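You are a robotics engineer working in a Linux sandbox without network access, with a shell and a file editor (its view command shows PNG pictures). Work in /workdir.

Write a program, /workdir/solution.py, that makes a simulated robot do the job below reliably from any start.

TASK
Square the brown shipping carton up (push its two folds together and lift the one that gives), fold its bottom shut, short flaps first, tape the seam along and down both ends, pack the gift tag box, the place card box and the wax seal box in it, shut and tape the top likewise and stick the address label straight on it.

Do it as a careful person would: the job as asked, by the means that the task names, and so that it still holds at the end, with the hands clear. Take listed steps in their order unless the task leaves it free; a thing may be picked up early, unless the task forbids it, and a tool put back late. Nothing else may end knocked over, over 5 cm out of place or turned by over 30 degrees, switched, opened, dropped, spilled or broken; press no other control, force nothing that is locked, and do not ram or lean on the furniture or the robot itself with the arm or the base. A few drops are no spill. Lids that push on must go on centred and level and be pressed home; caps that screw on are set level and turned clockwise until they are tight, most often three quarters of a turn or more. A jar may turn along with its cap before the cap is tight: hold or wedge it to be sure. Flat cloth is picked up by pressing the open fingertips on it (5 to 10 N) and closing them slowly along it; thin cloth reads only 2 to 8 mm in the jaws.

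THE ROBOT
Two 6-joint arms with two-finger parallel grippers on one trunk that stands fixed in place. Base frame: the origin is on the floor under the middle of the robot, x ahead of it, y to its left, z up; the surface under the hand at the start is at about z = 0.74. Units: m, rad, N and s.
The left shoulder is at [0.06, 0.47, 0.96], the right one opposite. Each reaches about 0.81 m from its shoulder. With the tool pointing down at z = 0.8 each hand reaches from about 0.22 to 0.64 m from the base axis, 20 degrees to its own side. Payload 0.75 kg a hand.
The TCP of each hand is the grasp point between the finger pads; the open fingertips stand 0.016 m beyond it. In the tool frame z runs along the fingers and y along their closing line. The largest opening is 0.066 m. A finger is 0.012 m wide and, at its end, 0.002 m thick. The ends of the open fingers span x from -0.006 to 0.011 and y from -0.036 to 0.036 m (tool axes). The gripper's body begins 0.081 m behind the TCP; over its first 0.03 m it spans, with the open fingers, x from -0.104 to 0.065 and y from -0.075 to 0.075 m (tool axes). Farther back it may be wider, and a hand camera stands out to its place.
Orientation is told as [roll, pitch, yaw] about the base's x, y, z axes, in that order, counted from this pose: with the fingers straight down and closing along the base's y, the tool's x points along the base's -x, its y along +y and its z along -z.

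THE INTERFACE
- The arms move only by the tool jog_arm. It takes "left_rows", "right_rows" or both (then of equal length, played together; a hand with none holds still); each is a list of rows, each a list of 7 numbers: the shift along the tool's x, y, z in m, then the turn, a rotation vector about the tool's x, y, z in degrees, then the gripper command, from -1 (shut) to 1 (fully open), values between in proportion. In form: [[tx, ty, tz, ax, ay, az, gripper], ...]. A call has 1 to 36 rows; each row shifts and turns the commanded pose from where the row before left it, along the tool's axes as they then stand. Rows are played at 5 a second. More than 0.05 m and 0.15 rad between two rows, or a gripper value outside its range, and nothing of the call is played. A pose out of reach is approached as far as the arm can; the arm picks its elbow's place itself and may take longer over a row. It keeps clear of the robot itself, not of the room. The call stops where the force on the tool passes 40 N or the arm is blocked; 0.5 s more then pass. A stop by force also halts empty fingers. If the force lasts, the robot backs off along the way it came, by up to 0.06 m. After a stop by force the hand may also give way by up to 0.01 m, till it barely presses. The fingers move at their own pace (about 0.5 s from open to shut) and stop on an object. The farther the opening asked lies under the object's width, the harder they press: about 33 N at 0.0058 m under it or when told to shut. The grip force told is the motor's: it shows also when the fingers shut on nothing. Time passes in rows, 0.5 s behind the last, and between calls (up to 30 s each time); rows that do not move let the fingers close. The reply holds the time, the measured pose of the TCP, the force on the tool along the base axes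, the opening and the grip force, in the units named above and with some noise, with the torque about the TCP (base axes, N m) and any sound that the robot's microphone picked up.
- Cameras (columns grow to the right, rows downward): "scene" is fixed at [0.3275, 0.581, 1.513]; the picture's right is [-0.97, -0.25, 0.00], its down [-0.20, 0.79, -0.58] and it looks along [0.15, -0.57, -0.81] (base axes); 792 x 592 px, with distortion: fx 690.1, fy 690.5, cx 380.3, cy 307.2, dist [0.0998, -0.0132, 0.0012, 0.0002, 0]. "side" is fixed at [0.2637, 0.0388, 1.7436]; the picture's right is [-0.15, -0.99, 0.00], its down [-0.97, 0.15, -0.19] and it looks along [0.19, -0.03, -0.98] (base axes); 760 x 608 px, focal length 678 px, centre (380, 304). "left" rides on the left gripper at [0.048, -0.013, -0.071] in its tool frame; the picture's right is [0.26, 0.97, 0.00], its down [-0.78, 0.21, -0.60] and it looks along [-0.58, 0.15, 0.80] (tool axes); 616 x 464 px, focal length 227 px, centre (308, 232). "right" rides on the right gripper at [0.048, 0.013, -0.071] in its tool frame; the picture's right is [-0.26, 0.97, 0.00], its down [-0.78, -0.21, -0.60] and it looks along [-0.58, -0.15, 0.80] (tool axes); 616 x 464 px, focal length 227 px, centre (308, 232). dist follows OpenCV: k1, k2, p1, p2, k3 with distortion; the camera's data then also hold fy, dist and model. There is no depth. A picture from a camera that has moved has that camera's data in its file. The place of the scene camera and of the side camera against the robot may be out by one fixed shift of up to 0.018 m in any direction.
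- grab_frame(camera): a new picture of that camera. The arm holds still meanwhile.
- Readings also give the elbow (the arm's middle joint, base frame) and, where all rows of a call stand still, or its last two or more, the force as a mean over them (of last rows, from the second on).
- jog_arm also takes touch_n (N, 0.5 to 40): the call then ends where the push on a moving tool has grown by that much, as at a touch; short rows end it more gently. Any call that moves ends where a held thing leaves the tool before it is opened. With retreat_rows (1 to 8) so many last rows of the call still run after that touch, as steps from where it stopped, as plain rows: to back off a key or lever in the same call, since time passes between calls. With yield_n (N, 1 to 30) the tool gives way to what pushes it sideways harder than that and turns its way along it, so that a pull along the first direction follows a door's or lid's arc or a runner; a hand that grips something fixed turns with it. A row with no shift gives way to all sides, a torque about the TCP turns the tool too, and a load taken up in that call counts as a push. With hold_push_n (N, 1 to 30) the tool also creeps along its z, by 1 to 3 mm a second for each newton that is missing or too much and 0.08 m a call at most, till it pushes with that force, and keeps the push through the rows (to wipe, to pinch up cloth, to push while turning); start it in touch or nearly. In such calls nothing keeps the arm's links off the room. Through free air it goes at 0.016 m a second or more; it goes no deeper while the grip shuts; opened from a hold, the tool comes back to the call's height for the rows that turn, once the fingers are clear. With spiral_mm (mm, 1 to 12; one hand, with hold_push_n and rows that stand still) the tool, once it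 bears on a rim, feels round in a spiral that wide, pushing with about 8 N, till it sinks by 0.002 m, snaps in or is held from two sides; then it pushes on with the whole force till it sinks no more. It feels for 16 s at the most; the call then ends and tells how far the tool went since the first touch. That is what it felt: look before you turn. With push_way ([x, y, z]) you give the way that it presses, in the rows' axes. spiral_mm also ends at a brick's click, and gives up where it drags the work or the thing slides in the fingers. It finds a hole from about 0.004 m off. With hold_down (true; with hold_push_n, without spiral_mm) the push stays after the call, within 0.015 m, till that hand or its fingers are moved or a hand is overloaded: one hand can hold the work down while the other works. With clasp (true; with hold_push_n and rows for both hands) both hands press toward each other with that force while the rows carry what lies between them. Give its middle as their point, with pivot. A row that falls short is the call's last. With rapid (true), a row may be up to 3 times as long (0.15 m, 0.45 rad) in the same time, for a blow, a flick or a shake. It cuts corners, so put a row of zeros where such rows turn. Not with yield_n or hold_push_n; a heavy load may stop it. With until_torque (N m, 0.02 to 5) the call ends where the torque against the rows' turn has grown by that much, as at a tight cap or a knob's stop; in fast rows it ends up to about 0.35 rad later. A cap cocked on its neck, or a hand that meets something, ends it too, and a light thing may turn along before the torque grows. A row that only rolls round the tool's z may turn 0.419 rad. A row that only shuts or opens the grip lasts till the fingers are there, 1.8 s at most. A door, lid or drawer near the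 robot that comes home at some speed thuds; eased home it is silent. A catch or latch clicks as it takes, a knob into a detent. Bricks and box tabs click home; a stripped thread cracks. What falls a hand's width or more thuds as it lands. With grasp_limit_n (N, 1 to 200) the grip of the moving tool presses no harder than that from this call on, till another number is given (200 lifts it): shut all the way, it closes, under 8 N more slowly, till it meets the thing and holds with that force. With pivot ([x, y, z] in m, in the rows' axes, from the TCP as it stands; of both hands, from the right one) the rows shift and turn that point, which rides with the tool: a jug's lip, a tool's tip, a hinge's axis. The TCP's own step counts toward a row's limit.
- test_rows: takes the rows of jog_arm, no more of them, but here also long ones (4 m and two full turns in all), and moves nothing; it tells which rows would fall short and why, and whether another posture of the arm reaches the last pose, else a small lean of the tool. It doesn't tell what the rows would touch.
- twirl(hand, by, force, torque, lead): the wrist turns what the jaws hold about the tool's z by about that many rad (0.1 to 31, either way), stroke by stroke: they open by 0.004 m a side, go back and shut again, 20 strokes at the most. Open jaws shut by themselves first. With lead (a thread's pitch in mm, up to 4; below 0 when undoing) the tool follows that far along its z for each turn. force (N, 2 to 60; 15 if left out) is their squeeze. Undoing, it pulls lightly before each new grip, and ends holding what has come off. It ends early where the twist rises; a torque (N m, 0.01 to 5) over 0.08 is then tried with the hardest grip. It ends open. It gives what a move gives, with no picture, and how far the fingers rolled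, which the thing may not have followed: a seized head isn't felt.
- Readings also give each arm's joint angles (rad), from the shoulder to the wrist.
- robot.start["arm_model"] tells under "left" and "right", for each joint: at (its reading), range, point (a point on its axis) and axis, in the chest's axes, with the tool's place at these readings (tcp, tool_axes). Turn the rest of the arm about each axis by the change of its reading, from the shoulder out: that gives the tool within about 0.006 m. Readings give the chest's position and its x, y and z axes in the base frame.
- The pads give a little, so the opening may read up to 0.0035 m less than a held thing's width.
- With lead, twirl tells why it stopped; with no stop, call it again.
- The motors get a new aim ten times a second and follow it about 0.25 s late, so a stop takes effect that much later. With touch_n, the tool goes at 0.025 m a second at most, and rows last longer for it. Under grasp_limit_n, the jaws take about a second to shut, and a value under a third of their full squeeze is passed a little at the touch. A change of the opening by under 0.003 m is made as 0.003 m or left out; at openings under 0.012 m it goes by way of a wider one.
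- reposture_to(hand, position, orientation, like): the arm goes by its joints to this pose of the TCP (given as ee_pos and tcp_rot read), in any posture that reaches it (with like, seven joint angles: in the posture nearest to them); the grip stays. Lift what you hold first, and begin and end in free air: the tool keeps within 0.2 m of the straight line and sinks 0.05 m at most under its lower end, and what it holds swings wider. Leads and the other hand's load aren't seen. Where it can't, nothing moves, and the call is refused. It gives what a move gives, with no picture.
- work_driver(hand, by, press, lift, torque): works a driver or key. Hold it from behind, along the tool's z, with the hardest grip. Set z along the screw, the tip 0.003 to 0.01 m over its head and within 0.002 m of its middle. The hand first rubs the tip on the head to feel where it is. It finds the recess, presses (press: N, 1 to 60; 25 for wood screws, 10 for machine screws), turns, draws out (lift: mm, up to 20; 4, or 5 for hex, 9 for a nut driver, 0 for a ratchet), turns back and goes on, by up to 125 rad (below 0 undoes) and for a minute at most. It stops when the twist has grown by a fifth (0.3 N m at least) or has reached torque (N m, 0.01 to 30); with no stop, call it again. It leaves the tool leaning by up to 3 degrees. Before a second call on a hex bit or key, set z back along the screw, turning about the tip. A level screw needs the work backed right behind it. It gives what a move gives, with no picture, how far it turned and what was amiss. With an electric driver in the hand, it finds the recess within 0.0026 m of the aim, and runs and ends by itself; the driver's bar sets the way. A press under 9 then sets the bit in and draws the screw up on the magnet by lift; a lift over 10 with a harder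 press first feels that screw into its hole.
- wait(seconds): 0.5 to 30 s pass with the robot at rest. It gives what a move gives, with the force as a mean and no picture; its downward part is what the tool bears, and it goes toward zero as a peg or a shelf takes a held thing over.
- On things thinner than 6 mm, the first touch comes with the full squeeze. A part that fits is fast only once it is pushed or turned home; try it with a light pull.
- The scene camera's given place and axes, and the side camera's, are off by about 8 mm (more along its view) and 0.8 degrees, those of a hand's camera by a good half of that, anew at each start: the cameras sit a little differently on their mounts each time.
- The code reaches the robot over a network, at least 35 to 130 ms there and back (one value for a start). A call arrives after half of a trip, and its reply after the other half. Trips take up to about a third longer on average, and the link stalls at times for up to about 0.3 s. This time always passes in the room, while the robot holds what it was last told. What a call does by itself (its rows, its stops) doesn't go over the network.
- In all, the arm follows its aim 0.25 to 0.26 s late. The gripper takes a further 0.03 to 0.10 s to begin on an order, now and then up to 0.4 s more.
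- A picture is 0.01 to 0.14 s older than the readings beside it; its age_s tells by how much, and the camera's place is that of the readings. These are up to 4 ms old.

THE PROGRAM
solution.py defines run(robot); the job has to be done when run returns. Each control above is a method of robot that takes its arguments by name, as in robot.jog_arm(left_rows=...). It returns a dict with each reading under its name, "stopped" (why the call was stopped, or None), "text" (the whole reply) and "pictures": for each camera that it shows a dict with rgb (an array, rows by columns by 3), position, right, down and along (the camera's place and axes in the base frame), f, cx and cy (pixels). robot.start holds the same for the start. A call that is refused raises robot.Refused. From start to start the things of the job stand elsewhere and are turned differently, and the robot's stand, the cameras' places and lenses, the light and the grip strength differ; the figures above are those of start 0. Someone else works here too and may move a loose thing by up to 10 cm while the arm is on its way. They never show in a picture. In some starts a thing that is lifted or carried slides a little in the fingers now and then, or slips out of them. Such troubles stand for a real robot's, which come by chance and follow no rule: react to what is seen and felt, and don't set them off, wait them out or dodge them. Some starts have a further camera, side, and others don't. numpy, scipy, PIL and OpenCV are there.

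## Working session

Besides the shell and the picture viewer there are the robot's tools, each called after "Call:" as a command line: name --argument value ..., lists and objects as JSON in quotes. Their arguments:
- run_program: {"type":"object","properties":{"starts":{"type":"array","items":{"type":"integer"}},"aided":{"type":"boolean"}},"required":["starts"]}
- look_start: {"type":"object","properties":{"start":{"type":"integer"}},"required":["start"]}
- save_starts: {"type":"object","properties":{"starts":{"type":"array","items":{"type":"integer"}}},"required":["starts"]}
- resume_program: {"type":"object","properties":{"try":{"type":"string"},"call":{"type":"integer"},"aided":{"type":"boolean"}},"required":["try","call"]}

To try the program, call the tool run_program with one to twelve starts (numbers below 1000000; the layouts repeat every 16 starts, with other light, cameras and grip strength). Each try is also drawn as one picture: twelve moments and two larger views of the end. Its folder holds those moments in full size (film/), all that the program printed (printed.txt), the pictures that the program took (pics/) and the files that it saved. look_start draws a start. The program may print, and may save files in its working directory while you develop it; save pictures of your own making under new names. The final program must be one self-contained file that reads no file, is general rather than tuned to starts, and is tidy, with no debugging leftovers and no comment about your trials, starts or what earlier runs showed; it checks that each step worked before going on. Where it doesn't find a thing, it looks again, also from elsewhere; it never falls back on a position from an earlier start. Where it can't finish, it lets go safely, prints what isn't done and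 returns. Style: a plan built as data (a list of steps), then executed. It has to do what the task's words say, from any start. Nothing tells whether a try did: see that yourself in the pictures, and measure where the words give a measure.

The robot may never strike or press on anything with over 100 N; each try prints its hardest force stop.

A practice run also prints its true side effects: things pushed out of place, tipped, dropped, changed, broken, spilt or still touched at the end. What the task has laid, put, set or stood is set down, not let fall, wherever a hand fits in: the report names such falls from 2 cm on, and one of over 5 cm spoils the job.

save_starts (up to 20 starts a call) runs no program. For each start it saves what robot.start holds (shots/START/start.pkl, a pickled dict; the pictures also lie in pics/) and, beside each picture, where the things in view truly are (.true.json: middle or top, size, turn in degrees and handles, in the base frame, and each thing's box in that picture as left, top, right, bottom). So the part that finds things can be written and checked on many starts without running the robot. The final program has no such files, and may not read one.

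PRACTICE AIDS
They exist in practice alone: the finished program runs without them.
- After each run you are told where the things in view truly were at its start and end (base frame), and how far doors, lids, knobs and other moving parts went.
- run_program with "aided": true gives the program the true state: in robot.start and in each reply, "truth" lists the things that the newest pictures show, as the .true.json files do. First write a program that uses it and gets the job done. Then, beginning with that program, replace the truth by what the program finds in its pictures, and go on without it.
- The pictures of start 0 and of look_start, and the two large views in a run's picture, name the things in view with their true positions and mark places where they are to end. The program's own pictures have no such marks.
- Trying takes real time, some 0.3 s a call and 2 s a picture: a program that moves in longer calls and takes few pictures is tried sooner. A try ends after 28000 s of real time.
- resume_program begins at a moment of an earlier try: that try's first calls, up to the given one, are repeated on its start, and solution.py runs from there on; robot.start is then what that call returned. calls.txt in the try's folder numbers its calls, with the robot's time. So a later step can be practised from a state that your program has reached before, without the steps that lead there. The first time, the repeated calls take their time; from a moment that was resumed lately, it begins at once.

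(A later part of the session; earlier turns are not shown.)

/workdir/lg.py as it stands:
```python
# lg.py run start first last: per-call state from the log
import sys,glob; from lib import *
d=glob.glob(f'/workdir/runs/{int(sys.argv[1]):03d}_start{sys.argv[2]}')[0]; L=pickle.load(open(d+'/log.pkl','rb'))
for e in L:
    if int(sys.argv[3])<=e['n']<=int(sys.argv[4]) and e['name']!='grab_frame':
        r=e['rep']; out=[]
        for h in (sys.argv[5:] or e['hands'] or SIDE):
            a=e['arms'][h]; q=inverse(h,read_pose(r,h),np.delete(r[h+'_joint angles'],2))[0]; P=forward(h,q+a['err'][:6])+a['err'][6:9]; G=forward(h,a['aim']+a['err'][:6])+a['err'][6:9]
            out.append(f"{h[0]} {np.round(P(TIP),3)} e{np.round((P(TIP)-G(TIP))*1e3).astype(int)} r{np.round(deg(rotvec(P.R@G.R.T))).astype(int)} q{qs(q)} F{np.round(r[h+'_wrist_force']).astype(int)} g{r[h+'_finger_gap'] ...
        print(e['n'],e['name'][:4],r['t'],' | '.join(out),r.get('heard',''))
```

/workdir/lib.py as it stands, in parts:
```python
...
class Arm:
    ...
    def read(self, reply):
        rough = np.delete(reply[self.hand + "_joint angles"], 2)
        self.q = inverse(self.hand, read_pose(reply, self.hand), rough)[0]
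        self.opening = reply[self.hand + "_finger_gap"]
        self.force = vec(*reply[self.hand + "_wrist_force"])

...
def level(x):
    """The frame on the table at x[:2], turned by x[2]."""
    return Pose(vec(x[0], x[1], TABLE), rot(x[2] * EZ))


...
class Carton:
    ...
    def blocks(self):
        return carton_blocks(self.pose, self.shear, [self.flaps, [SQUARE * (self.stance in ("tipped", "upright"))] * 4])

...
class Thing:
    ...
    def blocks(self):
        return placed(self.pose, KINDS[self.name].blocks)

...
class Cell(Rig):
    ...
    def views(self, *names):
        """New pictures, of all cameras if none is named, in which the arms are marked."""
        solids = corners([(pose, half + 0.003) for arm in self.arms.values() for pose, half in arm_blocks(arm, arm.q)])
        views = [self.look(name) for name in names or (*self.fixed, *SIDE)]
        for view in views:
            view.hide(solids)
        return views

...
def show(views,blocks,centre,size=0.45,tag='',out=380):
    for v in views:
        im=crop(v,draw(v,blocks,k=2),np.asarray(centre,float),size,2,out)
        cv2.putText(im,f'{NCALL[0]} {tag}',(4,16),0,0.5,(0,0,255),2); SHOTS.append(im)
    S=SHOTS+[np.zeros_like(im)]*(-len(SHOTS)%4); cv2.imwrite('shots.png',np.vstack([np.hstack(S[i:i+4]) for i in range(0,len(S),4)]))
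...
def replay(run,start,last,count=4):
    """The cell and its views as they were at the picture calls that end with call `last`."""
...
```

```bash
cd /workdir; cat ct.py; sed -n '/^--- 2/,/^--- 4/p' runs/093_start104/out.txt | cut -c1-150;  sed -n '/^--- 2/,/^--- 4/p' runs/093_start109/out.txt | cut -c1-150
```

```text
# ct.py run start a b : calls at which the carton (or any thing) moved
import pickle,sys,numpy as np
r,s,a,b=map(int,sys.argv[1:5]); last={}
for e in pickle.load(open(f'runs/{r:03d}_start{s}/log.pkl','rb')):
    for t in e['rep'].get('truth',[]):
        n=t['name']
        if 'now' in t or n=='brown shipping carton' or n=='red tape gun': continue
        p=np.r_[t.get('top') or t['centre'],t['yaw']/400]
        if n in last and a<=e['n']<=b and np.abs(p-last[n][0]).max()>0.0035: print(f"[{last[n][1]}-{e['n']}] {e['name']} {e['hands']} t={e['rep'].get('t')} {n[-13:]} {last[n][0][:3]} {last[n][0][3]*400:.0f} -> {p[:3]} {t['yaw']}")
        last[n]=(p,e['n'])
--- 2 lift the flat carton's fold [call 37 t=39.8]
[37]   best_site [ 0.453 -0.06 ] -100 gain 68.0
[43]   spot lying [ 0.41   -0.0433] [-82.2   2.3   0.   -6.7   1.3  -0.6] s=0.66 d=[1. 3.]
[50]   spot lying [ 0.4545 -0.0648] [-101.5    2.     0.2   -8.    -0.4    1.9] s=0.79 d=[ 1. -5.]
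[56]   spot lying [ 0.4555 -0.0615] [-101.4    1.8   -1.2   -8.5    1.5    0.7] s=0.84 d=[1. 3.]
[65]   spot lying [ 0.4665 -0.0557] [-100.7    2.6   -0.5  -10.7   -0.2    0.8] s=0.68 d=[11.  6.]
[71]   spot lying [ 0.4649 -0.0594] [-100.7    3.     2.3   -6.9   -1.9    0.7] s=0.80 d=[9. 2.]
[71] TROUBLE the carton is still flat @lift_fold:1527
[75]   spot lying [ 0.4643 -0.0595] [-100.6    3.1    3.6   -5.5   -3.2    0.7] s=0.85 d=[-1. -0.]
[75]   best_site [ 0.453 -0.06 ] -100 gain 0.2
[81]   spot lying [ 0.4667 -0.0559] [-100.5    2.    -1.    -6.6   -0.6    0.4] s=0.82 d=[2. 4.]
[90]   spot lying [ 0.4785 -0.0481] [-99.    1.8  -0.7  -9.5  -2.1   0.3] s=0.70 d=[12.  8.]
[96]   spot lying [ 0.4765 -0.0518] [-99.    3.1   2.8  -4.8  -2.7   0.4] s=0.85 d=[10.  4.]
[96] TROUBLE the carton is still flat @lift_fold:1527
[100]   spot lying [ 0.4757 -0.0516] [-98.9   3.2   4.1  -3.9  -3.3   0.4] s=0.87 d=[-1.  0.]
[100]   best_site [ 0.453 -0.06 ] -100 gain 1.1
[106]   spot lying [ 0.4781 -0.0509] [-99.1   2.6  -0.4  -3.9  -3.   -1.4] s=0.63 d=[2. 1.]
[113]   spot lying [ 0.4502 -0.0582] [-99.6   2.6   2.7  -4.1  -3.4   0.4] s=0.88 d=[-3.  2.]
[119]   spot lying [ 0.4519 -0.0547] [-99.4   1.8  -1.1  -5.5  -0.2   0.3] s=0.83 d=[2. 3.]
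[128]   spot lying [ 0.46   -0.0535] [-99.4  29.7  -0.4  -3.   -0.2   1.4] s=0.70 d=[8. 1.]
[136]   spot lying [ 0.4632 -0.0505] [-97.6  41.7  -0.9  -0.5   1.3   1.4] s=0.87 d=[3. 3.]
--- 3 square the carton up [call 136 t=172.8]
[136]   best_site [ 0.467 -0.088] -105 gain 1.8
[144]   spot lying [ 0.463  -0.0497] [-97.6  41.9   1.3  -0.   -1.4  -1.6] s=0.89 d=[-0.  1.]
[156]   spot lying [ 0.4778 -0.0957] [-107.6   40.4   -0.5   -0.5    2.3   -2.6] s=0.76 d=[11. -8.]
[162]   spot lying [ 0.4773 -0.0944] [-107.3   41.1   -0.    -0.2    3.1    0.6] s=0.74 d=[-0.  1.]
[171]   spot lying [ 0.4811 -0.0877] [-105.6   91.7    0.4   -2.     0.2   -0.4] s=0.77 d=[4. 7.]
--- 4 stand it with its bottom up [call 171 t=225.0]
--- 2 lift the flat carton's fold [call 37 t=41.9]
[37]   best_site [0.533 0.038] -90 gain 0.9
[43]   spot lying [0.4832 0.0406] [-88.1   2.1   2.1   1.4   2.6   1. ] s=0.78 d=[-0. -1.]
[52]   spot lying [0.4921 0.0456] [-88.1   2.2   0.2   3.6   0.6   1. ] s=0.83 d=[9. 5.]
[58]   spot lying [0.4921 0.0458] [-87.7   1.7   2.6  -1.9  -0.9   3.3] s=0.79 d=[9. 5.]
[58] TROUBLE the carton is still flat @lift_fold:1527
[62]   spot lying [0.4921 0.0461] [-87.8   1.7   2.4  -4.4  -1.5   4.4] s=0.78 d=[-0.  0.]
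[62]   best_site [0.533 0.038] -90 gain 1.1
[68]   spot lying [0.4924 0.0456] [-88.2   1.9   1.8  -7.3  -0.6   4.7] s=0.81 d=[ 0. -1.]
[75]   spot lying [0.5383 0.0379] [-90.2   2.1   1.   -3.6  -1.1   4.4] s=0.79 d=[ 5. -0.]
[81]   spot lying [0.538  0.0378] [-90.1   2.2   2.   -6.2   1.2   4.3] s=0.78 d=[-0. -0.]
[90]   spot lying [0.5419 0.0408] [-89.9  29.7   1.6  -4.8   1.1   4.2] s=0.66 d=[4. 3.]
[98]   spot lying [0.5444 0.046 ] [-87.9  41.2   0.6   0.8   1.5   4.2] s=0.83 d=[2. 5.]
--- 3 square the carton up [call 98 t=118.7]
[98]   best_site [0.547 0.024] -90 gain 1.0
[106]   spot lying [0.5437 0.0459] [-88.4  42.4   1.7   0.8   0.1   1.7] s=0.78 d=[-1. -0.]
[118]   spot lying [0.5566 0.0228] [-90.2  39.1   0.7   0.8  -0.4   4.2] s=0.82 d=[10. -1.]
[124]   spot lying [0.5559 0.0214] [-90.4  40.3   0.1   0.2  -1.5   0.7] s=0.68 d=[-1. -1.]
[133]   spot lying [0.5563 0.0266] [-89.4  90.9   2.1  -2.2  -1.5   0.5] s=0.87 d=[0. 5.]
--- 4 stand it with its bottom up [call 133 t=171.2]
```

```bash
cd /workdir; python3 ct.py 93 96 106 122; python3 lg.py 93 96 107 117; cat > t2.py <<'EOF'
from lib import *
cell=replay(93,96,113); v=cell.views(); c=cell.carton
show(v,c.blocks(),c.top,0.5,'before',420)
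cell=replay(93,96,121); v=cell.views()
show(v,[],c.top,0.5,'after',420)
EOF
python3 t2.py; grep -h "short_flaps\|^--- 5" -A3 runs/093_start*/out.txt | grep -A2 "^--- 5" | grep spot | cut -c1-100
```

```text
[113-114] jog_arm ['left', 'right'] t=148.2 carton inside [0.387 0.054 0.901] -70 -> [0.346 0.107 0.901] -21.0
[115-116] jog_arm ['left', 'right'] t=153.5 carton inside [0.346 0.107 0.901] -21 -> [0.346 0.086 0.964] -20.0
[116-117] jog_arm ['left', 'right'] t=156.6 carton inside [0.346 0.086 0.964] -20 -> [0.324 0.1   0.901] -32.0
107 jog_ 143.1 l [0.355 0.205 0.988] e[ 4 -1 -6] r[1 1 0] q[ 32 -11 128  53  34 -78] F[0 0 4] g0.0 | r [ 0.444 -0.059  0.995] e[-2  2  2] r[1 0 0] q[ 28  29  72  52  77 -96] F[-10  -5  -1] g0.0 
108 jog_ 144.3 l [0.358 0.194 0.947] e[ 3 -1 -6] r[1 1 0] q[ 34  -5 130  65  29 -91] F[0 0 3] g0.0 | r [ 0.439 -0.047  0.955] e[-3  2  2] r[1 0 0] q[  30   31   76   53   73 -100] F[2 0 3] g0.0 
109 jog_ 145.0 l [0.353 0.194 0.955] e[-2 -1  2] r[ 0  0 -1] q[ 34  -7 131  66  30 -92] F[ 7 -4 -3] g0.0 | r [ 0.441 -0.047  0.954] e[-1  2  1] r[0 0 0] q[  30   31   76   52   72 -100] F[-10  -5   0] g0.0 
114 jog_ 148.2 l [0.379 0.123 0.905] e[ 4 -2  5] r[-1  0  0] q[ 44  11 113  35  26 -56] F[ 0  0 -1] g0.0 | r [0.426 0.019 0.905] e[ 4 -2  5] r[1 0 0] q[ 41  39  66  39  66 -86] F[-8 -7  9] g0.0 
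115 wait 151.7 l [0.379 0.123 0.904] e[ 4 -1  4] r[-1  0  0] q[ 44  11 113  35  26 -57] F[-1  1  8] g0.0 | r [0.426 0.02  0.905] e[ 5 -2  5] r[1 0 0] q[ 41  39  66  39  66 -86] F[-7 -7  8] g0.0 
116 jog_ 153.5 l [0.366 0.145 0.98 ] e[-2 -1  3] r[0 0 0] q[ 42   0 113  30  36 -50] F[ 1 -1 -6] g0.0 | r [0.43  0.001 0.973] e[ 1  1 -5] r[0 0 0] q[ 38  34  62  40  74 -82] F[ 3  2 -5] g0.0 
117 jog_ 156.6 l [0.237 0.264 1.048] e[ 1  1 -2] r[1 0 0] q[ 57 -29 120  -5  67   6] F[0 0 2] g0.0 | r [ 0.266 -0.138  1.045] e[ 0  1 -5] r[0 0 0] q[ 57 -15 109   1  62  -4] F[-1 -1  3] g0.0 
[135]   spot upturned [0.3899 0.0715] [-70.3  90.1  -1.    0.3   2.1   2. ] s=0.77 d=[-0. -0.]
[143]   spot upturned [0.3848 0.0712] [-70.1  88.9  -1.1  57.3   0.6  55.7] s=0.80 d=[-5. -0.]
[113]   spot upturned [0.3856 0.0591] [-74.1  88.3  -0.4   0.7   1.6   1.5] s=0.72 d=[-0. -0.]
[121]   spot upturned [0.3816 0.0572] [-74.3  88.5  -0.3  55.8  -0.   57.3] s=0.78 d=[-4. -2.]
[101]   spot upturned [0.3801 0.058 ] [-75.3  88.9  -0.2   0.5  -0.5   0.6] s=0.81 d=[ 0. -1.]
[108]   spot upturned [0.3759 0.0568] [-74.8  88.4  -0.3  58.4  -1.4  57.3] s=0.76 d=[-4. -1.]
[192]   spot upturned [0.336  0.0139] [-102.7   89.3   -1.3    1.7    1.9    0.3] s=0.75 d=[-0. -1.]
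[199]   spot upturned [0.3322 0.0179] [-102.7   87.4   -0.7   57.     2.9   56.7] s=0.67 d=[-4.  4.]
[125]   spot upturned [0.3993 0.0678] [-70.8  88.9   0.5   0.4   1.    1.9] s=0.72 d=[-1. -0.]
[133]   spot upturned [0.3961 0.0624] [-70.2  88.9  -0.9  57.3   0.3  58.3] s=0.79 d=[-3. -5.]
[125]   spot upturned [0.4058 0.069 ] [-90.2  88.6  -0.3  -0.3   0.7   1.9] s=0.85 d=[-0.  0.]
[132]   spot upturned [0.4029 0.0695] [-89.9  88.5  -1.7  58.8   1.1  57.9] s=0.86 d=[-3.  0.]
[154]   spot upturned [0.4024 0.0663] [-70.2  90.5   1.1  -0.3   3.4   2. ] s=0.63 d=[-0.  0.]
[161]   spot upturned [0.3992 0.0623] [-69.7  89.4   1.3  58.8   1.6  57. ] s=0.75 d=[-3. -4.]
[116]   spot upturned [0.3821 0.0568] [-75.3  89.1   0.3   0.2  -0.2   0.5] s=0.78 d=[ 0. -0.]
[123]   spot upturned [0.3797 0.0549] [-75.3  89.1  -0.7  56.5  -0.5  57.2] s=0.71 d=[-2. -2.]
[118]   spot upturned [0.3891 0.0407] [-75.4  89.    0.2   0.8  -0.9   0.6] s=0.71 d=[-0. -0.]
[126]   spot upturned [0.3845 0.0381] [-75.8  89.3  -0.8  57.1  -0.5  56.4] s=0.78 d=[-5. -3.]
[113]   spot upturned [0.3983 0.0729] [-69.6  85.2  -0.5   0.3   2.7   0.9] s=0.72 d=[-0. -0.]
[121]   spot upturned [0.3603 0.0951] [-31.9  59.2  -1.3   1.    0.1   1.3] s=0.71 d=[-38.  22.]
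[141]   spot upturned [0.481  0.1102] [-82.1  89.7  -1.5  -0.5   2.4   0.7] s=0.71 d=[-0.  0.]
[141]   spot upturned [0.3853 0.0542] [-74.3  89.5  -0.1   0.3   0.1   2. ] s=0.70 d=[-0. -0.]
[149]   spot upturned [0.381  0.0536] [-74.7  89.3  -0.1  56.4  -1.2  57.6] s=0.64 d=[-4. -1.]
```

View /workdir/shots.png

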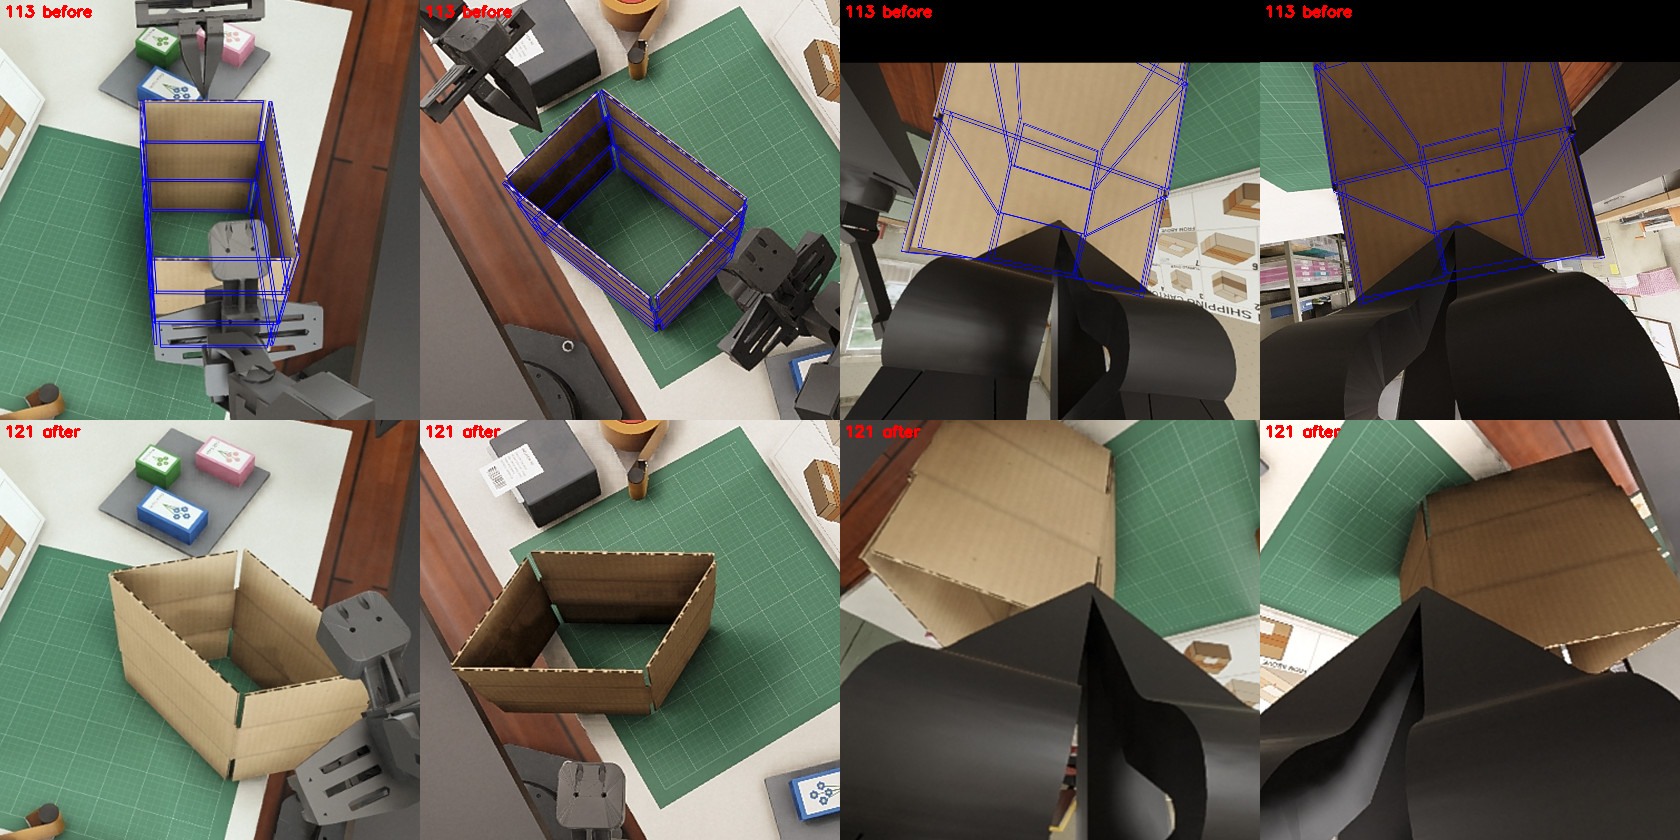

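```bash
cd /workdir; cat > sh.py <<'EOF'
# sh.py run : true shear from the bend to the short flaps
import sys,glob,pickle,re
for run in sys.argv[1:]:
  for d in sorted(glob.glob(f'/workdir/runs/{int(run):03d}_start*')):
    L=pickle.load(open(d+'/log.pkl','rb')); txt=open(d+'/out.txt').read()
    m={int(a):int(b) for a,b in re.findall(r'--- (\d+) .*\[call (\d+)',txt)}
    out=[]; last=None
    for e in L:
        if e['n'] in (m.get(4),m.get(5),m.get(6)): out.append('|')
        if m.get(3,0)<=e['n']<=m.get(6,m.get(5,9999)+12):
            v=[t['now'] if 'back' not in t['name'] else 180-t['now'] for t in e['rep'].get('truth',[]) if t['name'].endswith('wall') and 'now' in t]
            if v and (last is None or abs(v[0]-last)>0.3): last=v[0]; out.append(f"{last:.1f}" if last>60 else '')
    print(d.split('/')[-1],' '.join(o for o in out if o))
EOF
python3 sh.py 93 86; cat src/i_turn.py; python3 lg.py 93 96 80 85 right;  python3 lg.py 93 96 97 101
```

```text
093_start100 135.0 91.5 | 91.1 90.0 | 89.2 |
093_start101 135.0 91.6 | 91.2 88.7 | |
093_start103 135.0 91.6 | 91.2 89.0 88.6 | |
093_start104 135.0 91.4 | 89.3 | 88.6 87.8 |
093_start106 135.0 91.5 | 91.0 88.9 88.6 | 89.2 |
093_start107 135.0 91.4 | 91.0 88.9 88.4 | |
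093_start109 135.0 91.4 | 91.0 90.6 | 90.1 |
093_start110 135.0 91.4 | 91.1 89.4 | 89.1 |
093_start38 135.0 91.5 | 91.1 89.4 | 88.7 |
093_start96 133.8 134.3 90.1 | 85.5 |
093_start97 135.0 91.5 | 90.8 94.2 90.1 | 89.1 87.6 |
093_start99 135.0 91.6 | 91.2 89.7 | 89.3 |
086_start100 135.0 91.5 | 89.1 | |
086_start101 135.0 91.4 | 90.4 88.2 | |
086_start102 135.0 91.4 | 91.1 89.9 | 89.6 |
086_start103 134.9 91.5 | 91.1 89.1 | 88.3 |
086_start104 134.5 135.0 91.4 | 88.8 | 88.3 |
086_start106 134.7 135.0 91.4 | 91.1 88.7 88.3 | 88.7 |
086_start108 135.0 91.6 | 91.2 89.5 89.1 | 89.7 |
086_start109 135.0 91.4 | 91.1 90.0 | 89.3 |
086_start96 134.5 134.9 91.2 | 90.4 88.2 | |
086_start97 134.7 135.0 91.5 | 90.8 89.2 | 88.4 |
086_start98 135.0 91.5 | 91.1 90.7 | 90.2 89.6 |
086_start99 135.0 91.6 | 89.0 | 88.3 |
# ---------------------------------------------------------------- turning the carton over

def rolling_hold(carton, lean=25):
    """In the lying carton's frame: the pose in which the left hand pinches the upper of the flaps toward the robot."""
    point = vec(WIDTH * np.cos(carton.shear) - 0.018, 0.026 - HEIGHT / 2 - FLAP, WIDTH * np.sin(carton.shear) + CARD / 2)
    return tips_at(point, aim(heading(rad(90 - lean)), -EX))


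def rolled(carton):
    """The carton as it stands when it has been rolled away from the robot, and the point that it rolls on."""
    stance, end = ("upturned", HEIGHT / 2 + FLAP) if carton.stance == "lying" else ("upright", HEIGHT / 2 + CARD)
    middle = carton.level((WIDTH / 2 * np.cos(carton.shear), end + CARD + WIDTH / 2, 0))
    return Carton(stance, np.r_[middle[:2], carton.x[2:4]]), vec(0, end, -CARD)


def rolling_path(carton, site, hold):
    pivot, start, end = rolled(carton)[1], carton.pose @ hold, site.pose @ hold
    path = [backed(start, 0.045) + 0.08 * EZ, backed(start, 0.045), start]
    for angle in range(6, 91, 6):
        t = np.clip((angle - 12) / 60, 0, 1)
        R = carton.level.toward(site.level, t).R @ rot(-rad(angle) * EX)
        path.append(Pose(carton.pose(pivot) * (1 - t) + site.pose(pivot) * t - R @ pivot, R) @ hold)
    return path + [backed(end, 0.05)]


def rolling_hands(cell, carton):
    """The left hand's poses as it begins to roll the lying carton."""
    path = rolling_path(carton, rolled(carton)[0], rolling_hold(carton))
    return [(cell.left, path[k]) for k in (1, 2, 5)]


def roll_up(cell, stance):
    """The left hand takes the lying carton by a flap, and rolls it onto its far end at a site that suits the work to come."""
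    arm, carton = cell.left, cell.carton
    if carton.stance != stance:
        carton = cell.known("carton", rolled(carton)[0])
    if carton.stance == stance:
        return
    standing = rolled(carton)[0]
    work = [packing_costs] * (stance == "upright") + [closing_costs, taping_costs]
    site = best_site(cell, standing, [holding((arm, standing.pose @ rolling_hold(carton))), work[0]], work[1:])[0]
    arm.grip = 0.2
    way = Way(arm, [rolling_path(carton, site, rolling_hold(carton, lean)) for lean in (25, 33, 15, 41)], cell.obstacles("carton"))
    cell.approach("carton", way)
    cell.move({arm: way.path[2]}, 0.08)
    cell.pinch(arm)
    cell.move({arm: way.path[3:-1]}, 0.1)
    cell.release([arm], 0.04)
    cell.move({arm: way.path[-1]}, 0.1)
    cell.things["carton"] = site
    if cell.locate(site, carton).stance != stance:
        raise Trouble("the carton has not stayed standing")


def tipped(carton):
    """The upturned carton as it lies when it has been tipped away from the robot."""
    middle = carton.level((WIDTH / 2 * np.cos(carton.shear), WIDTH / 2 + CARD + FLAP + HEIGHT / 2, 0))
    return Carton("tipped", np.r_[middle[:2], carton.x[2], np.pi - carton.shear])


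def tipping_path(carton, site, arm):
    """The shut fingertips press on an end wall, at its upper near corner, and go round the carton's far foot, which they
    draw over the table so that the carton comes to lie at the site."""
    first = carton.level @ Pose((WIDTH / 2 + CARD) * EY)
    last = site.level @ tipped(carton).level.inv() @ first

    def at(angle, force=0.0, off=0.0):
        foot = first.toward(last, np.clip((angle - 8) / 52, 0, 1)) @ Pose(R=rot(-rad(angle) * EX))
        point, inward = foot((-arm.side * (END + off) - 0.057 / np.tan(carton.shear), 0.015 - WIDTH, 0.15)), arm.side * foot.R[:, 0]
        return tips_at(point, aim(slant(inward, 80), foot.R[:, 1])).pushing(force * inward)

    return ([at(0, off=0.04) + 0.09 * EZ, at(0, off=0.02), at(0)] + [at(angle, 8) for angle in range(0, 91, 5)]
            + [at(90), at(90, off=0.025), at(90, off=0.04) + 0.1 * EZ])


def tip_over(cell):
    """Both hands clasp the taped carton by its ends and tip it onto its far wall."""
    carton, arms = cell.carton, (cell.left, cell.right)
    if carton.stance == "upturned":
        carton = cell.known("carton", tipped(carton))
    if carton.stance == "tipped":
        return
    lying = tipped(carton)
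    hands = [(arm, pose) for arm in arms for pose in tipping_path(carton, lying, arm)[-10::4]]
    site = best_site(cell, lying, [holding(*hands, *rolling_hands(cell, lying))])[0]
    cell.left.grip = cell.right.grip = -1.0
    ways = [Way(arm, [tipping_path(carton, site, arm)]) for arm in arms]
    cell.approach("carton", *ways)
    for first, last, speed in ((2, 4, 0.04), (4, -2, 0.08), (-2, None, 0.15)):
        cell.move({way.arm: way.path[first:last] for way in ways}, speed)
    carton, cell.things["carton"] = cell.carton, site
    if cell.locate(site, carton).stance != "tipped":
        raise Trouble("the carton has not tipped over")


80 jog_ 93.7 r [ 0.434 -0.119  0.826] e[-1 -1 -2] r[0 0 0] q[  26   26  113   78   39 -121] F[ 8  3 -5] g0.0 
81 jog_ 98.7 r [0.466 0.12  0.844] e[-2  1  4] r[0 0 0] q[  46   51   69   81   31 -102] F[-7 -9  4] g0.0 
82 wait 107.2 r [0.466 0.12  0.843] e[-2  2  3] r[0 0 0] q[  46   51   69   81   31 -102] F[-4 -6  4] g0.0 
83 jog_ 109.5 r [ 0.45  -0.007  0.875] e[-1  0  0] r[0 0 0] q[  36   32   99   90   39 -120] F[ 8  6 -6] g0.0 
84 jog_ 112.7 r [ 0.44  -0.064  0.972] e[-2  2 -2] r[0 0 0] q[  30   15  104   76   46 -105] F[ 8  6 -3] g0.0 
85 jog_ 115.5 r [ 0.306 -0.131  1.051] e[-3  1  1] r[0 0 1] q[ 52 -10 103   1  63  -4] F[ 2  2 -3] g0.0 
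97 jog_ 126.1 l [0.405 0.158 0.893] e[ 0 -1 -2] r[0 0 0] q[  57   31  136 -157   78   83] F[-3  4  4] g39.8 
98 jog_ 127.5 l [0.406 0.157 0.894] e[ 0 -2 -1] r[0 0 0] q[  57   31  136 -157   78   82] F[-3  2  4] g2.5 
99 jog_ 134.1 l [0.469 0.109 0.958] e[ 4 -1  1] r[0 0 0] q[ 40  26  74  12  59 -37] F[-8  6  2] g2.5 
100 jog_ 135.4 l [0.469 0.108 0.954] e[ 4 -1 -3] r[0 0 0] q[ 40  26  74  12  60 -37] F[-4  4  1] g39.5 
101 jog_ 136.6 l [0.461 0.128 0.999] e[ 4 -1 -3] r[0 0 0] q[ 39  21  73  12  66 -36] F[ 2 -1 -5] g39.5 
```

```bash
cd /workdir; python3 lg.py 93 104 57 63; python3 ct.py 93 104 50 66; python3 lg.py 93 109 44 50; python3 ct.py 93 109 40 53; echo ok-case; python3 lg.py 93 109 82 88;  cat > t2.py <<'EOF'
from lib import *
for st,n in ((104,65),(109,52),(109,90)):
    cell=replay(93,st,n); v=cell.views(); c=cell.carton
    show(v[1:2],[],c.level((0.025,-0.11,0)),0.14,f'{st}',400)
    show(v[2:3],[],c.level((0.25,-0.03,0)),0.16,f'{st}',400)
    show(v[0:1],[],c.level((0.05,-0.08,0)),0.2,f'{st}',400)
    show(v[0:1],[],c.level((0.24,-0.03,0)),0.2,f'{st}',400)
EOF
python3 t2.py
```

```text
57 jog_ 73.3 l [ 0.324 -0.058  0.74 ] e[ 2  2 -2] r[0 0 0] q[ 77  56  71 -59  46  11] F[-4 14  9] g0.0 | r [ 0.375 -0.319  0.741] e[ 1 -1  0] r[0 0 0] q[ 16  24 125  36  26 -88] F[-4 -1  4] g0.0 
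58 jog_ 74.1 l [ 0.324 -0.06   0.742] e[ 1  0 -2] r[0 0 0] q[ 77  56  71 -59  46  11] F[ 0 -2 -4] g0.0 | r [ 0.376 -0.318  0.746] e[3 0 3] r[0 0 0] q[ 16  23 125  35  27 -87] F[ 1  2 -7] g0.0 
59 jog_ 74.8 l [ 0.324 -0.061  0.742] e[ 1  0 -3] r[0 0 0] q[ 77  56  71 -59  46  10] F[ 1 -4 -7] g0.0 
60 jog_ 75.6 l [ 0.324 -0.058  0.745] e[1 2 0] r[0 0 0] q[ 77  55  72 -59  46  11] F[  3 -13  -8] g0.0 
61 jog_ 77.4 l [ 0.341 -0.062  0.743] e[2 2 0] r[0 0 0] q[ 75  57  69 -58  45   8] F[-4 10 10] g0.0 
62 jog_ 81.4 r [ 0.378 -0.282  0.811] e[-1  5  3] r[1 0 1] q[   9   17  129   70   39 -123] F[ 8  1 -6] g0.0 
[60-61] jog_arm ['left'] t=77.4 carton inside [ 0.428 -0.054  0.818] -101 -> [ 0.436 -0.055  0.819] -103.0
[61-62] jog_arm ['right'] t=81.4 carton inside [ 0.436 -0.055  0.819] -103 -> [ 0.44  -0.049  0.819] -101.0
44 jog_ 51.7 l [0.354 0.01  0.741] e[ 1 -1 -1] r[0 0 0] q[ 75  54  75 -53  54  26] F[-4 15 11] g0.0 | r [ 0.461 -0.229  0.741] e[-1 -1  0] r[0 0 0] q[ 23  34 105  24  37 -92] F[ 1 -1 13] g0.0 
45 jog_ 52.5 l [0.354 0.01  0.742] e[ 0 -2 -3] r[0 0 0] q[ 75  54  75 -52  54  26] F[ 1 -4 -6] g0.0 | r [ 0.46  -0.23   0.743] e[-2 -2  0] r[0 0 0] q[ 23  34 105  23  37 -91] F[ 4  0 -6] g0.0 
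46 jog_ 53.3 l [0.354 0.01  0.744] e[ 0 -2 -3] r[0 0 0] q[ 75  54  75 -52  54  26] F[  3 -14  -6] g0.0 
47 jog_ 54.0 l [0.354 0.01  0.746] e[ 0 -1 -1] r[0 0 0] q[ 75  53  75 -52  54  26] F[  4 -13  -7] g0.0 
48 jog_ 55.8 l [0.374 0.011 0.745] e[3 0 0] r[0 0 0] q[ 73  54  74 -53  53  24] F[-4  9 11] g0.0 
49 jog_ 59.6 r [ 0.457 -0.188  0.81 ] e[-4  8  2] r[0 0 1] q[  18   28  108   54   47 -118] F[ 8  2 -6] g0.0 
[47-48] jog_arm ['left'] t=55.8 carton inside [0.426 0.012 0.818] -88 -> [0.433 0.013 0.819] -90.0
[48-49] jog_arm ['right'] t=59.6 carton inside [0.433 0.013 0.819] -90 -> [0.435 0.017 0.819] -88.0
ok-case
82 jog_ 95.1 l [0.407 0.013 0.741] e[ 1  0 -1] r[0 0 0] q[ 69  55  72 -54  50  21] F[-6 13 10] g0.0 | r [ 0.508 -0.23   0.741] e[1 0 0] r[0 0 0] q[ 21  39  94  21  43 -88] F[-7 -4 12] g0.0 
83 jog_ 96.0 l [0.407 0.013 0.742] e[-1  0 -3] r[0 0 0] q[ 69  55  72 -53  50  20] F[ 0  1 -5] g0.0 | r [ 0.509 -0.229  0.742] e[ 1  1 -1] r[0 0 0] q[ 21  39  93  21  43 -88] F[ 2  1 -5] g0.0 
84 jog_ 96.8 l [0.408 0.012 0.746] e[ 0 -1 -1] r[0 0 0] q[ 69  55  72 -53  50  20] F[  5 -13  -7] g0.0 
85 jog_ 97.6 l [0.407 0.015 0.744] e[-1  2 -2] r[1 0 0] q[ 69  55  72 -54  50  20] F[  4 -12  -8] g0.0 
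86 jog_ 99.5 l [0.424 0.012 0.744] e[ 0 -1  0] r[0 0 0] q[ 68  56  70 -54  49  18] F[-7 12 12] g0.0 
87 jog_ 103.3 r [ 0.508 -0.2    0.807] e[ 1 -1 -1] r[0 0 0] q[  15   34   97   50   50 -113] F[ 9  0 -6] g0.0 
```

View /workdir/shots.png

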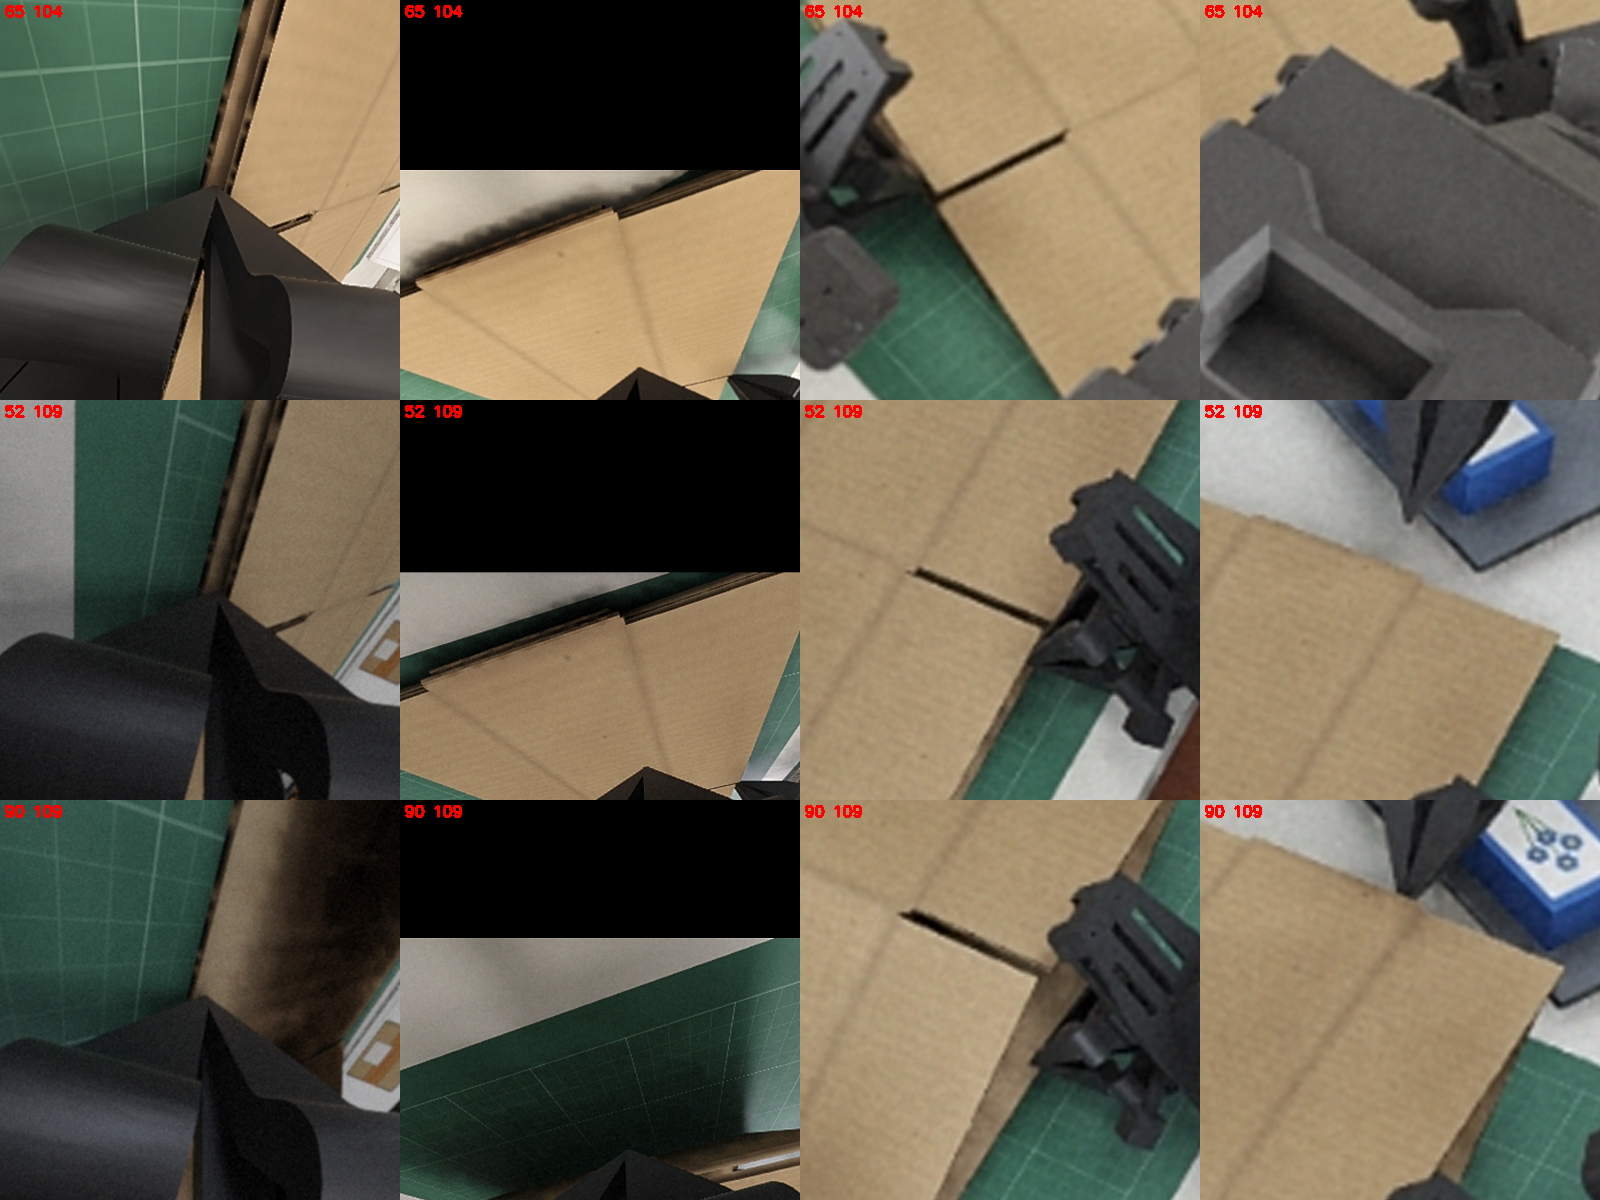

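```bash
cd /workdir; sed -n '/^LENGTH/,/^class Thing/p' src/d_models.py | head -120
```

```text
LENGTH, WIDTH, HEIGHT, CARD, FLAP = 0.21, 0.15, 0.091, 0.0035, 0.076
END, SQUARE = LENGTH / 2 + CARD, np.pi / 2


def carton_blocks(pose, shear, flaps):
    """The carton's walls and flaps. Its frame lies in the middle of the first wall's inner face: x toward the second
    wall, y along the creases, z into the carton. shear is 90 degrees when square; flaps[end][wall] is 0 for a flap in
    line with its wall and 90 degrees for a shut one."""
    side = WIDTH * vec(np.cos(shear), 0, np.sin(shear))
    creases = [-LENGTH / 2 * EX, LENGTH / 2 * EX, LENGTH / 2 * EX + side, -LENGTH / 2 * EX + side]
    blocks = []
    for k in range(4):
        a, b = creases[k], creases[(k + 1) % 4]
        x = unit(b - a)
        z = vec(-x[2], 0, x[0])
        wall = pose @ Pose((a + b) / 2 - CARD / 2 * z, np.column_stack([x, EY, z]))
        wide, high = (LENGTH / 2, HEIGHT / 2) if k % 2 == 0 else (WIDTH / 2, HEIGHT / 2 - 0.004)
        blocks.append((wall, vec(wide, high, CARD / 2)))
        for end, sign in enumerate((-1, 1)):
            flap = wall @ Pose(sign * high * EY, rot(sign * flaps[end][k] * EX)) @ Pose(sign * FLAP / 2 * EY)
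            blocks.append((flap, vec(wide - (0.002 if k % 2 == 0 else 0.005), FLAP / 2, CARD / 2)))
    return blocks


class Carton:
    """Where and how the carton is. It is "lying" on a long wall, "upturned" on its top flaps, "tipped" on a long wall
    with its bottom shut, or "upright". x holds its place, the heading of its length, its shear and the angles of the four
    flaps that are toward the robot or up: lower or near, right, upper or far, and left."""
    name, yaws = "carton", rad(np.arange(-130, -29, 20))

    def __init__(self, stance, x):
        self.stance, self.x = stance, np.r_[x, np.zeros(8 - len(x))]
        self.shear, self.flaps = self.x[3], self.x[4:]
        self.level = level(self.x)                      # on the table, under the lower wall's or the carton's middle
        self.u, self.w = self.level.R[:, 0], self.level.R[:, 1]
        rim = HEIGHT + (FLAP if stance == "upturned" else CARD / 2)
        self.top = self.level.p + (rim + CARD / 2) * EZ
        if stance in ("lying", "tipped"):
            self.pose = self.level + CARD * EZ
        else:
            half = WIDTH / 2 * vec(np.cos(self.shear), np.sin(self.shear), 0)
            self.pose = self.level @ Pose((rim - HEIGHT / 2) * EZ - half, rot(-SQUARE * EX))

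    def at(self, x):
        return Carton(self.stance, np.r_[x[:3], self.x[3:]])

    def sheared(self, degrees):
        return Carton(self.stance, np.r_[self.x[:3], rad(degrees), self.flaps])

    def folded(self, *degrees):
        return Carton(self.stance, np.r_[self.x[:4], rad(degrees)])

    def blocks(self):
        return carton_blocks(self.pose, self.shear, [self.flaps, [SQUARE * (self.stance in ("tipped", "upright"))] * 4])

    def patches(self):
        return [(is_carton, self.level.inv()(surface(self.blocks(), 0.04)))]

    def feet(self):
        """The points on its near side that have to be over the table."""
        return self.level([(k * 0.07, {"lying": -0.125, "tipped": -0.09}.get(self.stance, -0.06), 0) for k in (-1, 1)])

    def hinge(self, k):
        """Standing: the frame in the middle of a flap's crease, with x into the carton and z up."""
        wall, half = self.blocks()[3 * k]
        return Pose(wall(-half[1] * EY), aim(EZ, wall.R[:, 2]))

    def fitted(self, views, reaches=NEAR):
        """The carton near this one whose outline fits the views best, and how much of its outline was found."""
        loose = np.where(self.flaps > rad(80), 0.01, np.where(self.flaps > rad(20), 0.2, 0.06))
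        x, support = fit_outline(views, lambda x: [(card_edge, corners(Carton(self.stance, x).blocks()))], self.x,
                                 np.r_[0.01, 0.01, 0.1, 0.1 if self.shear > rad(8) else 0.02, loose], reaches, 0.008)
        return Carton(self.stance, x), support


# ---------------------------------------------------------------- the other things

class Kind:
    """A rigid thing's parts with the gates of their edges, its patches of colour, its blocks, how high its frame lies and
    how surely so, the turns at which it is sought, its width in the fingers and its mass."""

    def __init__(self, parts=(), patches=(), blocks=(), height=0.0, loose=0.001, yaws=range(-180, 180, 20), width=0.0, mass=0.0):
        self.parts, self.patches, self.blocks, self.height, self.loose = parts, patches, list(blocks), height, loose
        self.yaws, self.width, self.mass = rad(yaws), width, mass


def box_kind(size, hue):
    def is_tinted(f):
        return tint(f, vec(*hue)) > 0.4

    def tinted_edge(inner, outer):
        return tint(inner, vec(*hue)) > 0.2 + 1.5 * tint(outer, vec(*hue))

    block = (Pose(), vec(*size) / 2)
    filling = np.vstack([surface([(Pose(z * EZ), block[1] - 0.003)], 0.012) for z in (-0.008, 0.008)])
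    return Kind([(tinted_edge, corners([block]))], [(is_tinted, filling)], [block], size[2] / 2 + 0.005, 0.004,
                range(-90, 90, 30), size[0] - 0.002, 0.05)


# The gun's frame lies in the middle of its roll, with x toward its nose, y away from its roller and z up as it lies.
ROLLER, ROLLER_RADIUS = vec(0.104, -0.06, 0), 0.0125
HANDLE = span((-0.186, -0.059), (-0.0375, -0.0178), (-0.0135, 0.0135))
HANDLE_PIECES = [(HANDLE[0] + k * HANDLE[1] * EX, HANDLE[1] / (5, 1, 1)) for k in (-0.8, -0.4, 0, 0.4, 0.8)]
GUN = Kind([(red_edge, [drum(0.038, 0.0255)]), (red_edge, corners(HANDLE_PIECES)), (amber_edge, [drum(0.0538, -0.0255, 0.0255)])],
           [(is_red, drum(0.022, 0.0255)[::4]), (is_red, surface([HANDLE], 0.016))],
           [(Pose(R=rot(rad(a) * EZ)), vec(0.05, 0.021, 0.029)) for a in range(0, 180, 45)]
           + [HANDLE, (Pose((0.025, -0.032, 0), rot(rad(-7.3) * EZ)), vec(0.08, 0.02, 0.029)), (Pose(ROLLER), vec(0.012, 0.012, 0.029))],
           0.029, width=0.021, mass=0.4)

# The feeder's frame lies on the table, with y from the label's free end toward the feeder's back.
HOUSING, SHEET = span((-0.0595, 0.0595), (-0.049, 0.058), (0, 0.074)), span((-0.025, 0.025), (-0.083, -0.007), (0.0754, 0.0756))
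FEEDER = Kind([(dark_edge, corners([HOUSING])), (white_edge, corners([SHEET]))],
              [(is_dark, np.array([(x, y, 0.074) for x in (-0.042, 0, 0.042) for y in (-0.03, 0.008, 0.04) if x or y > 0])),
               (is_white, surface([span((-0.018, 0.018), (-0.046, -0.012), (0.0755, 0.0755))], 0.012))], [HOUSING, SHEET])
NOTHING = Kind()
BOXES = ("gift tag box", "place card box", "wax seal box")
KINDS = {"tape gun": GUN, "label feeder": FEEDER, "board": Kind(blocks=[span((-0.11, 0.11), (-0.11, 0.11), (0, 0.008))]),
         "label": Kind([(white_edge, corners([(Pose(), SHEET[1])]))]),
         "gift tag box": box_kind((0.05, 0.085, 0.032), (-0.25, -0.13)), "place card box": box_kind((0.054, 0.1, 0.03), (0.35, -0.41)),
         "wax seal box": box_kind((0.045, 0.06, 0.036), (0.45, 0.5))}
```

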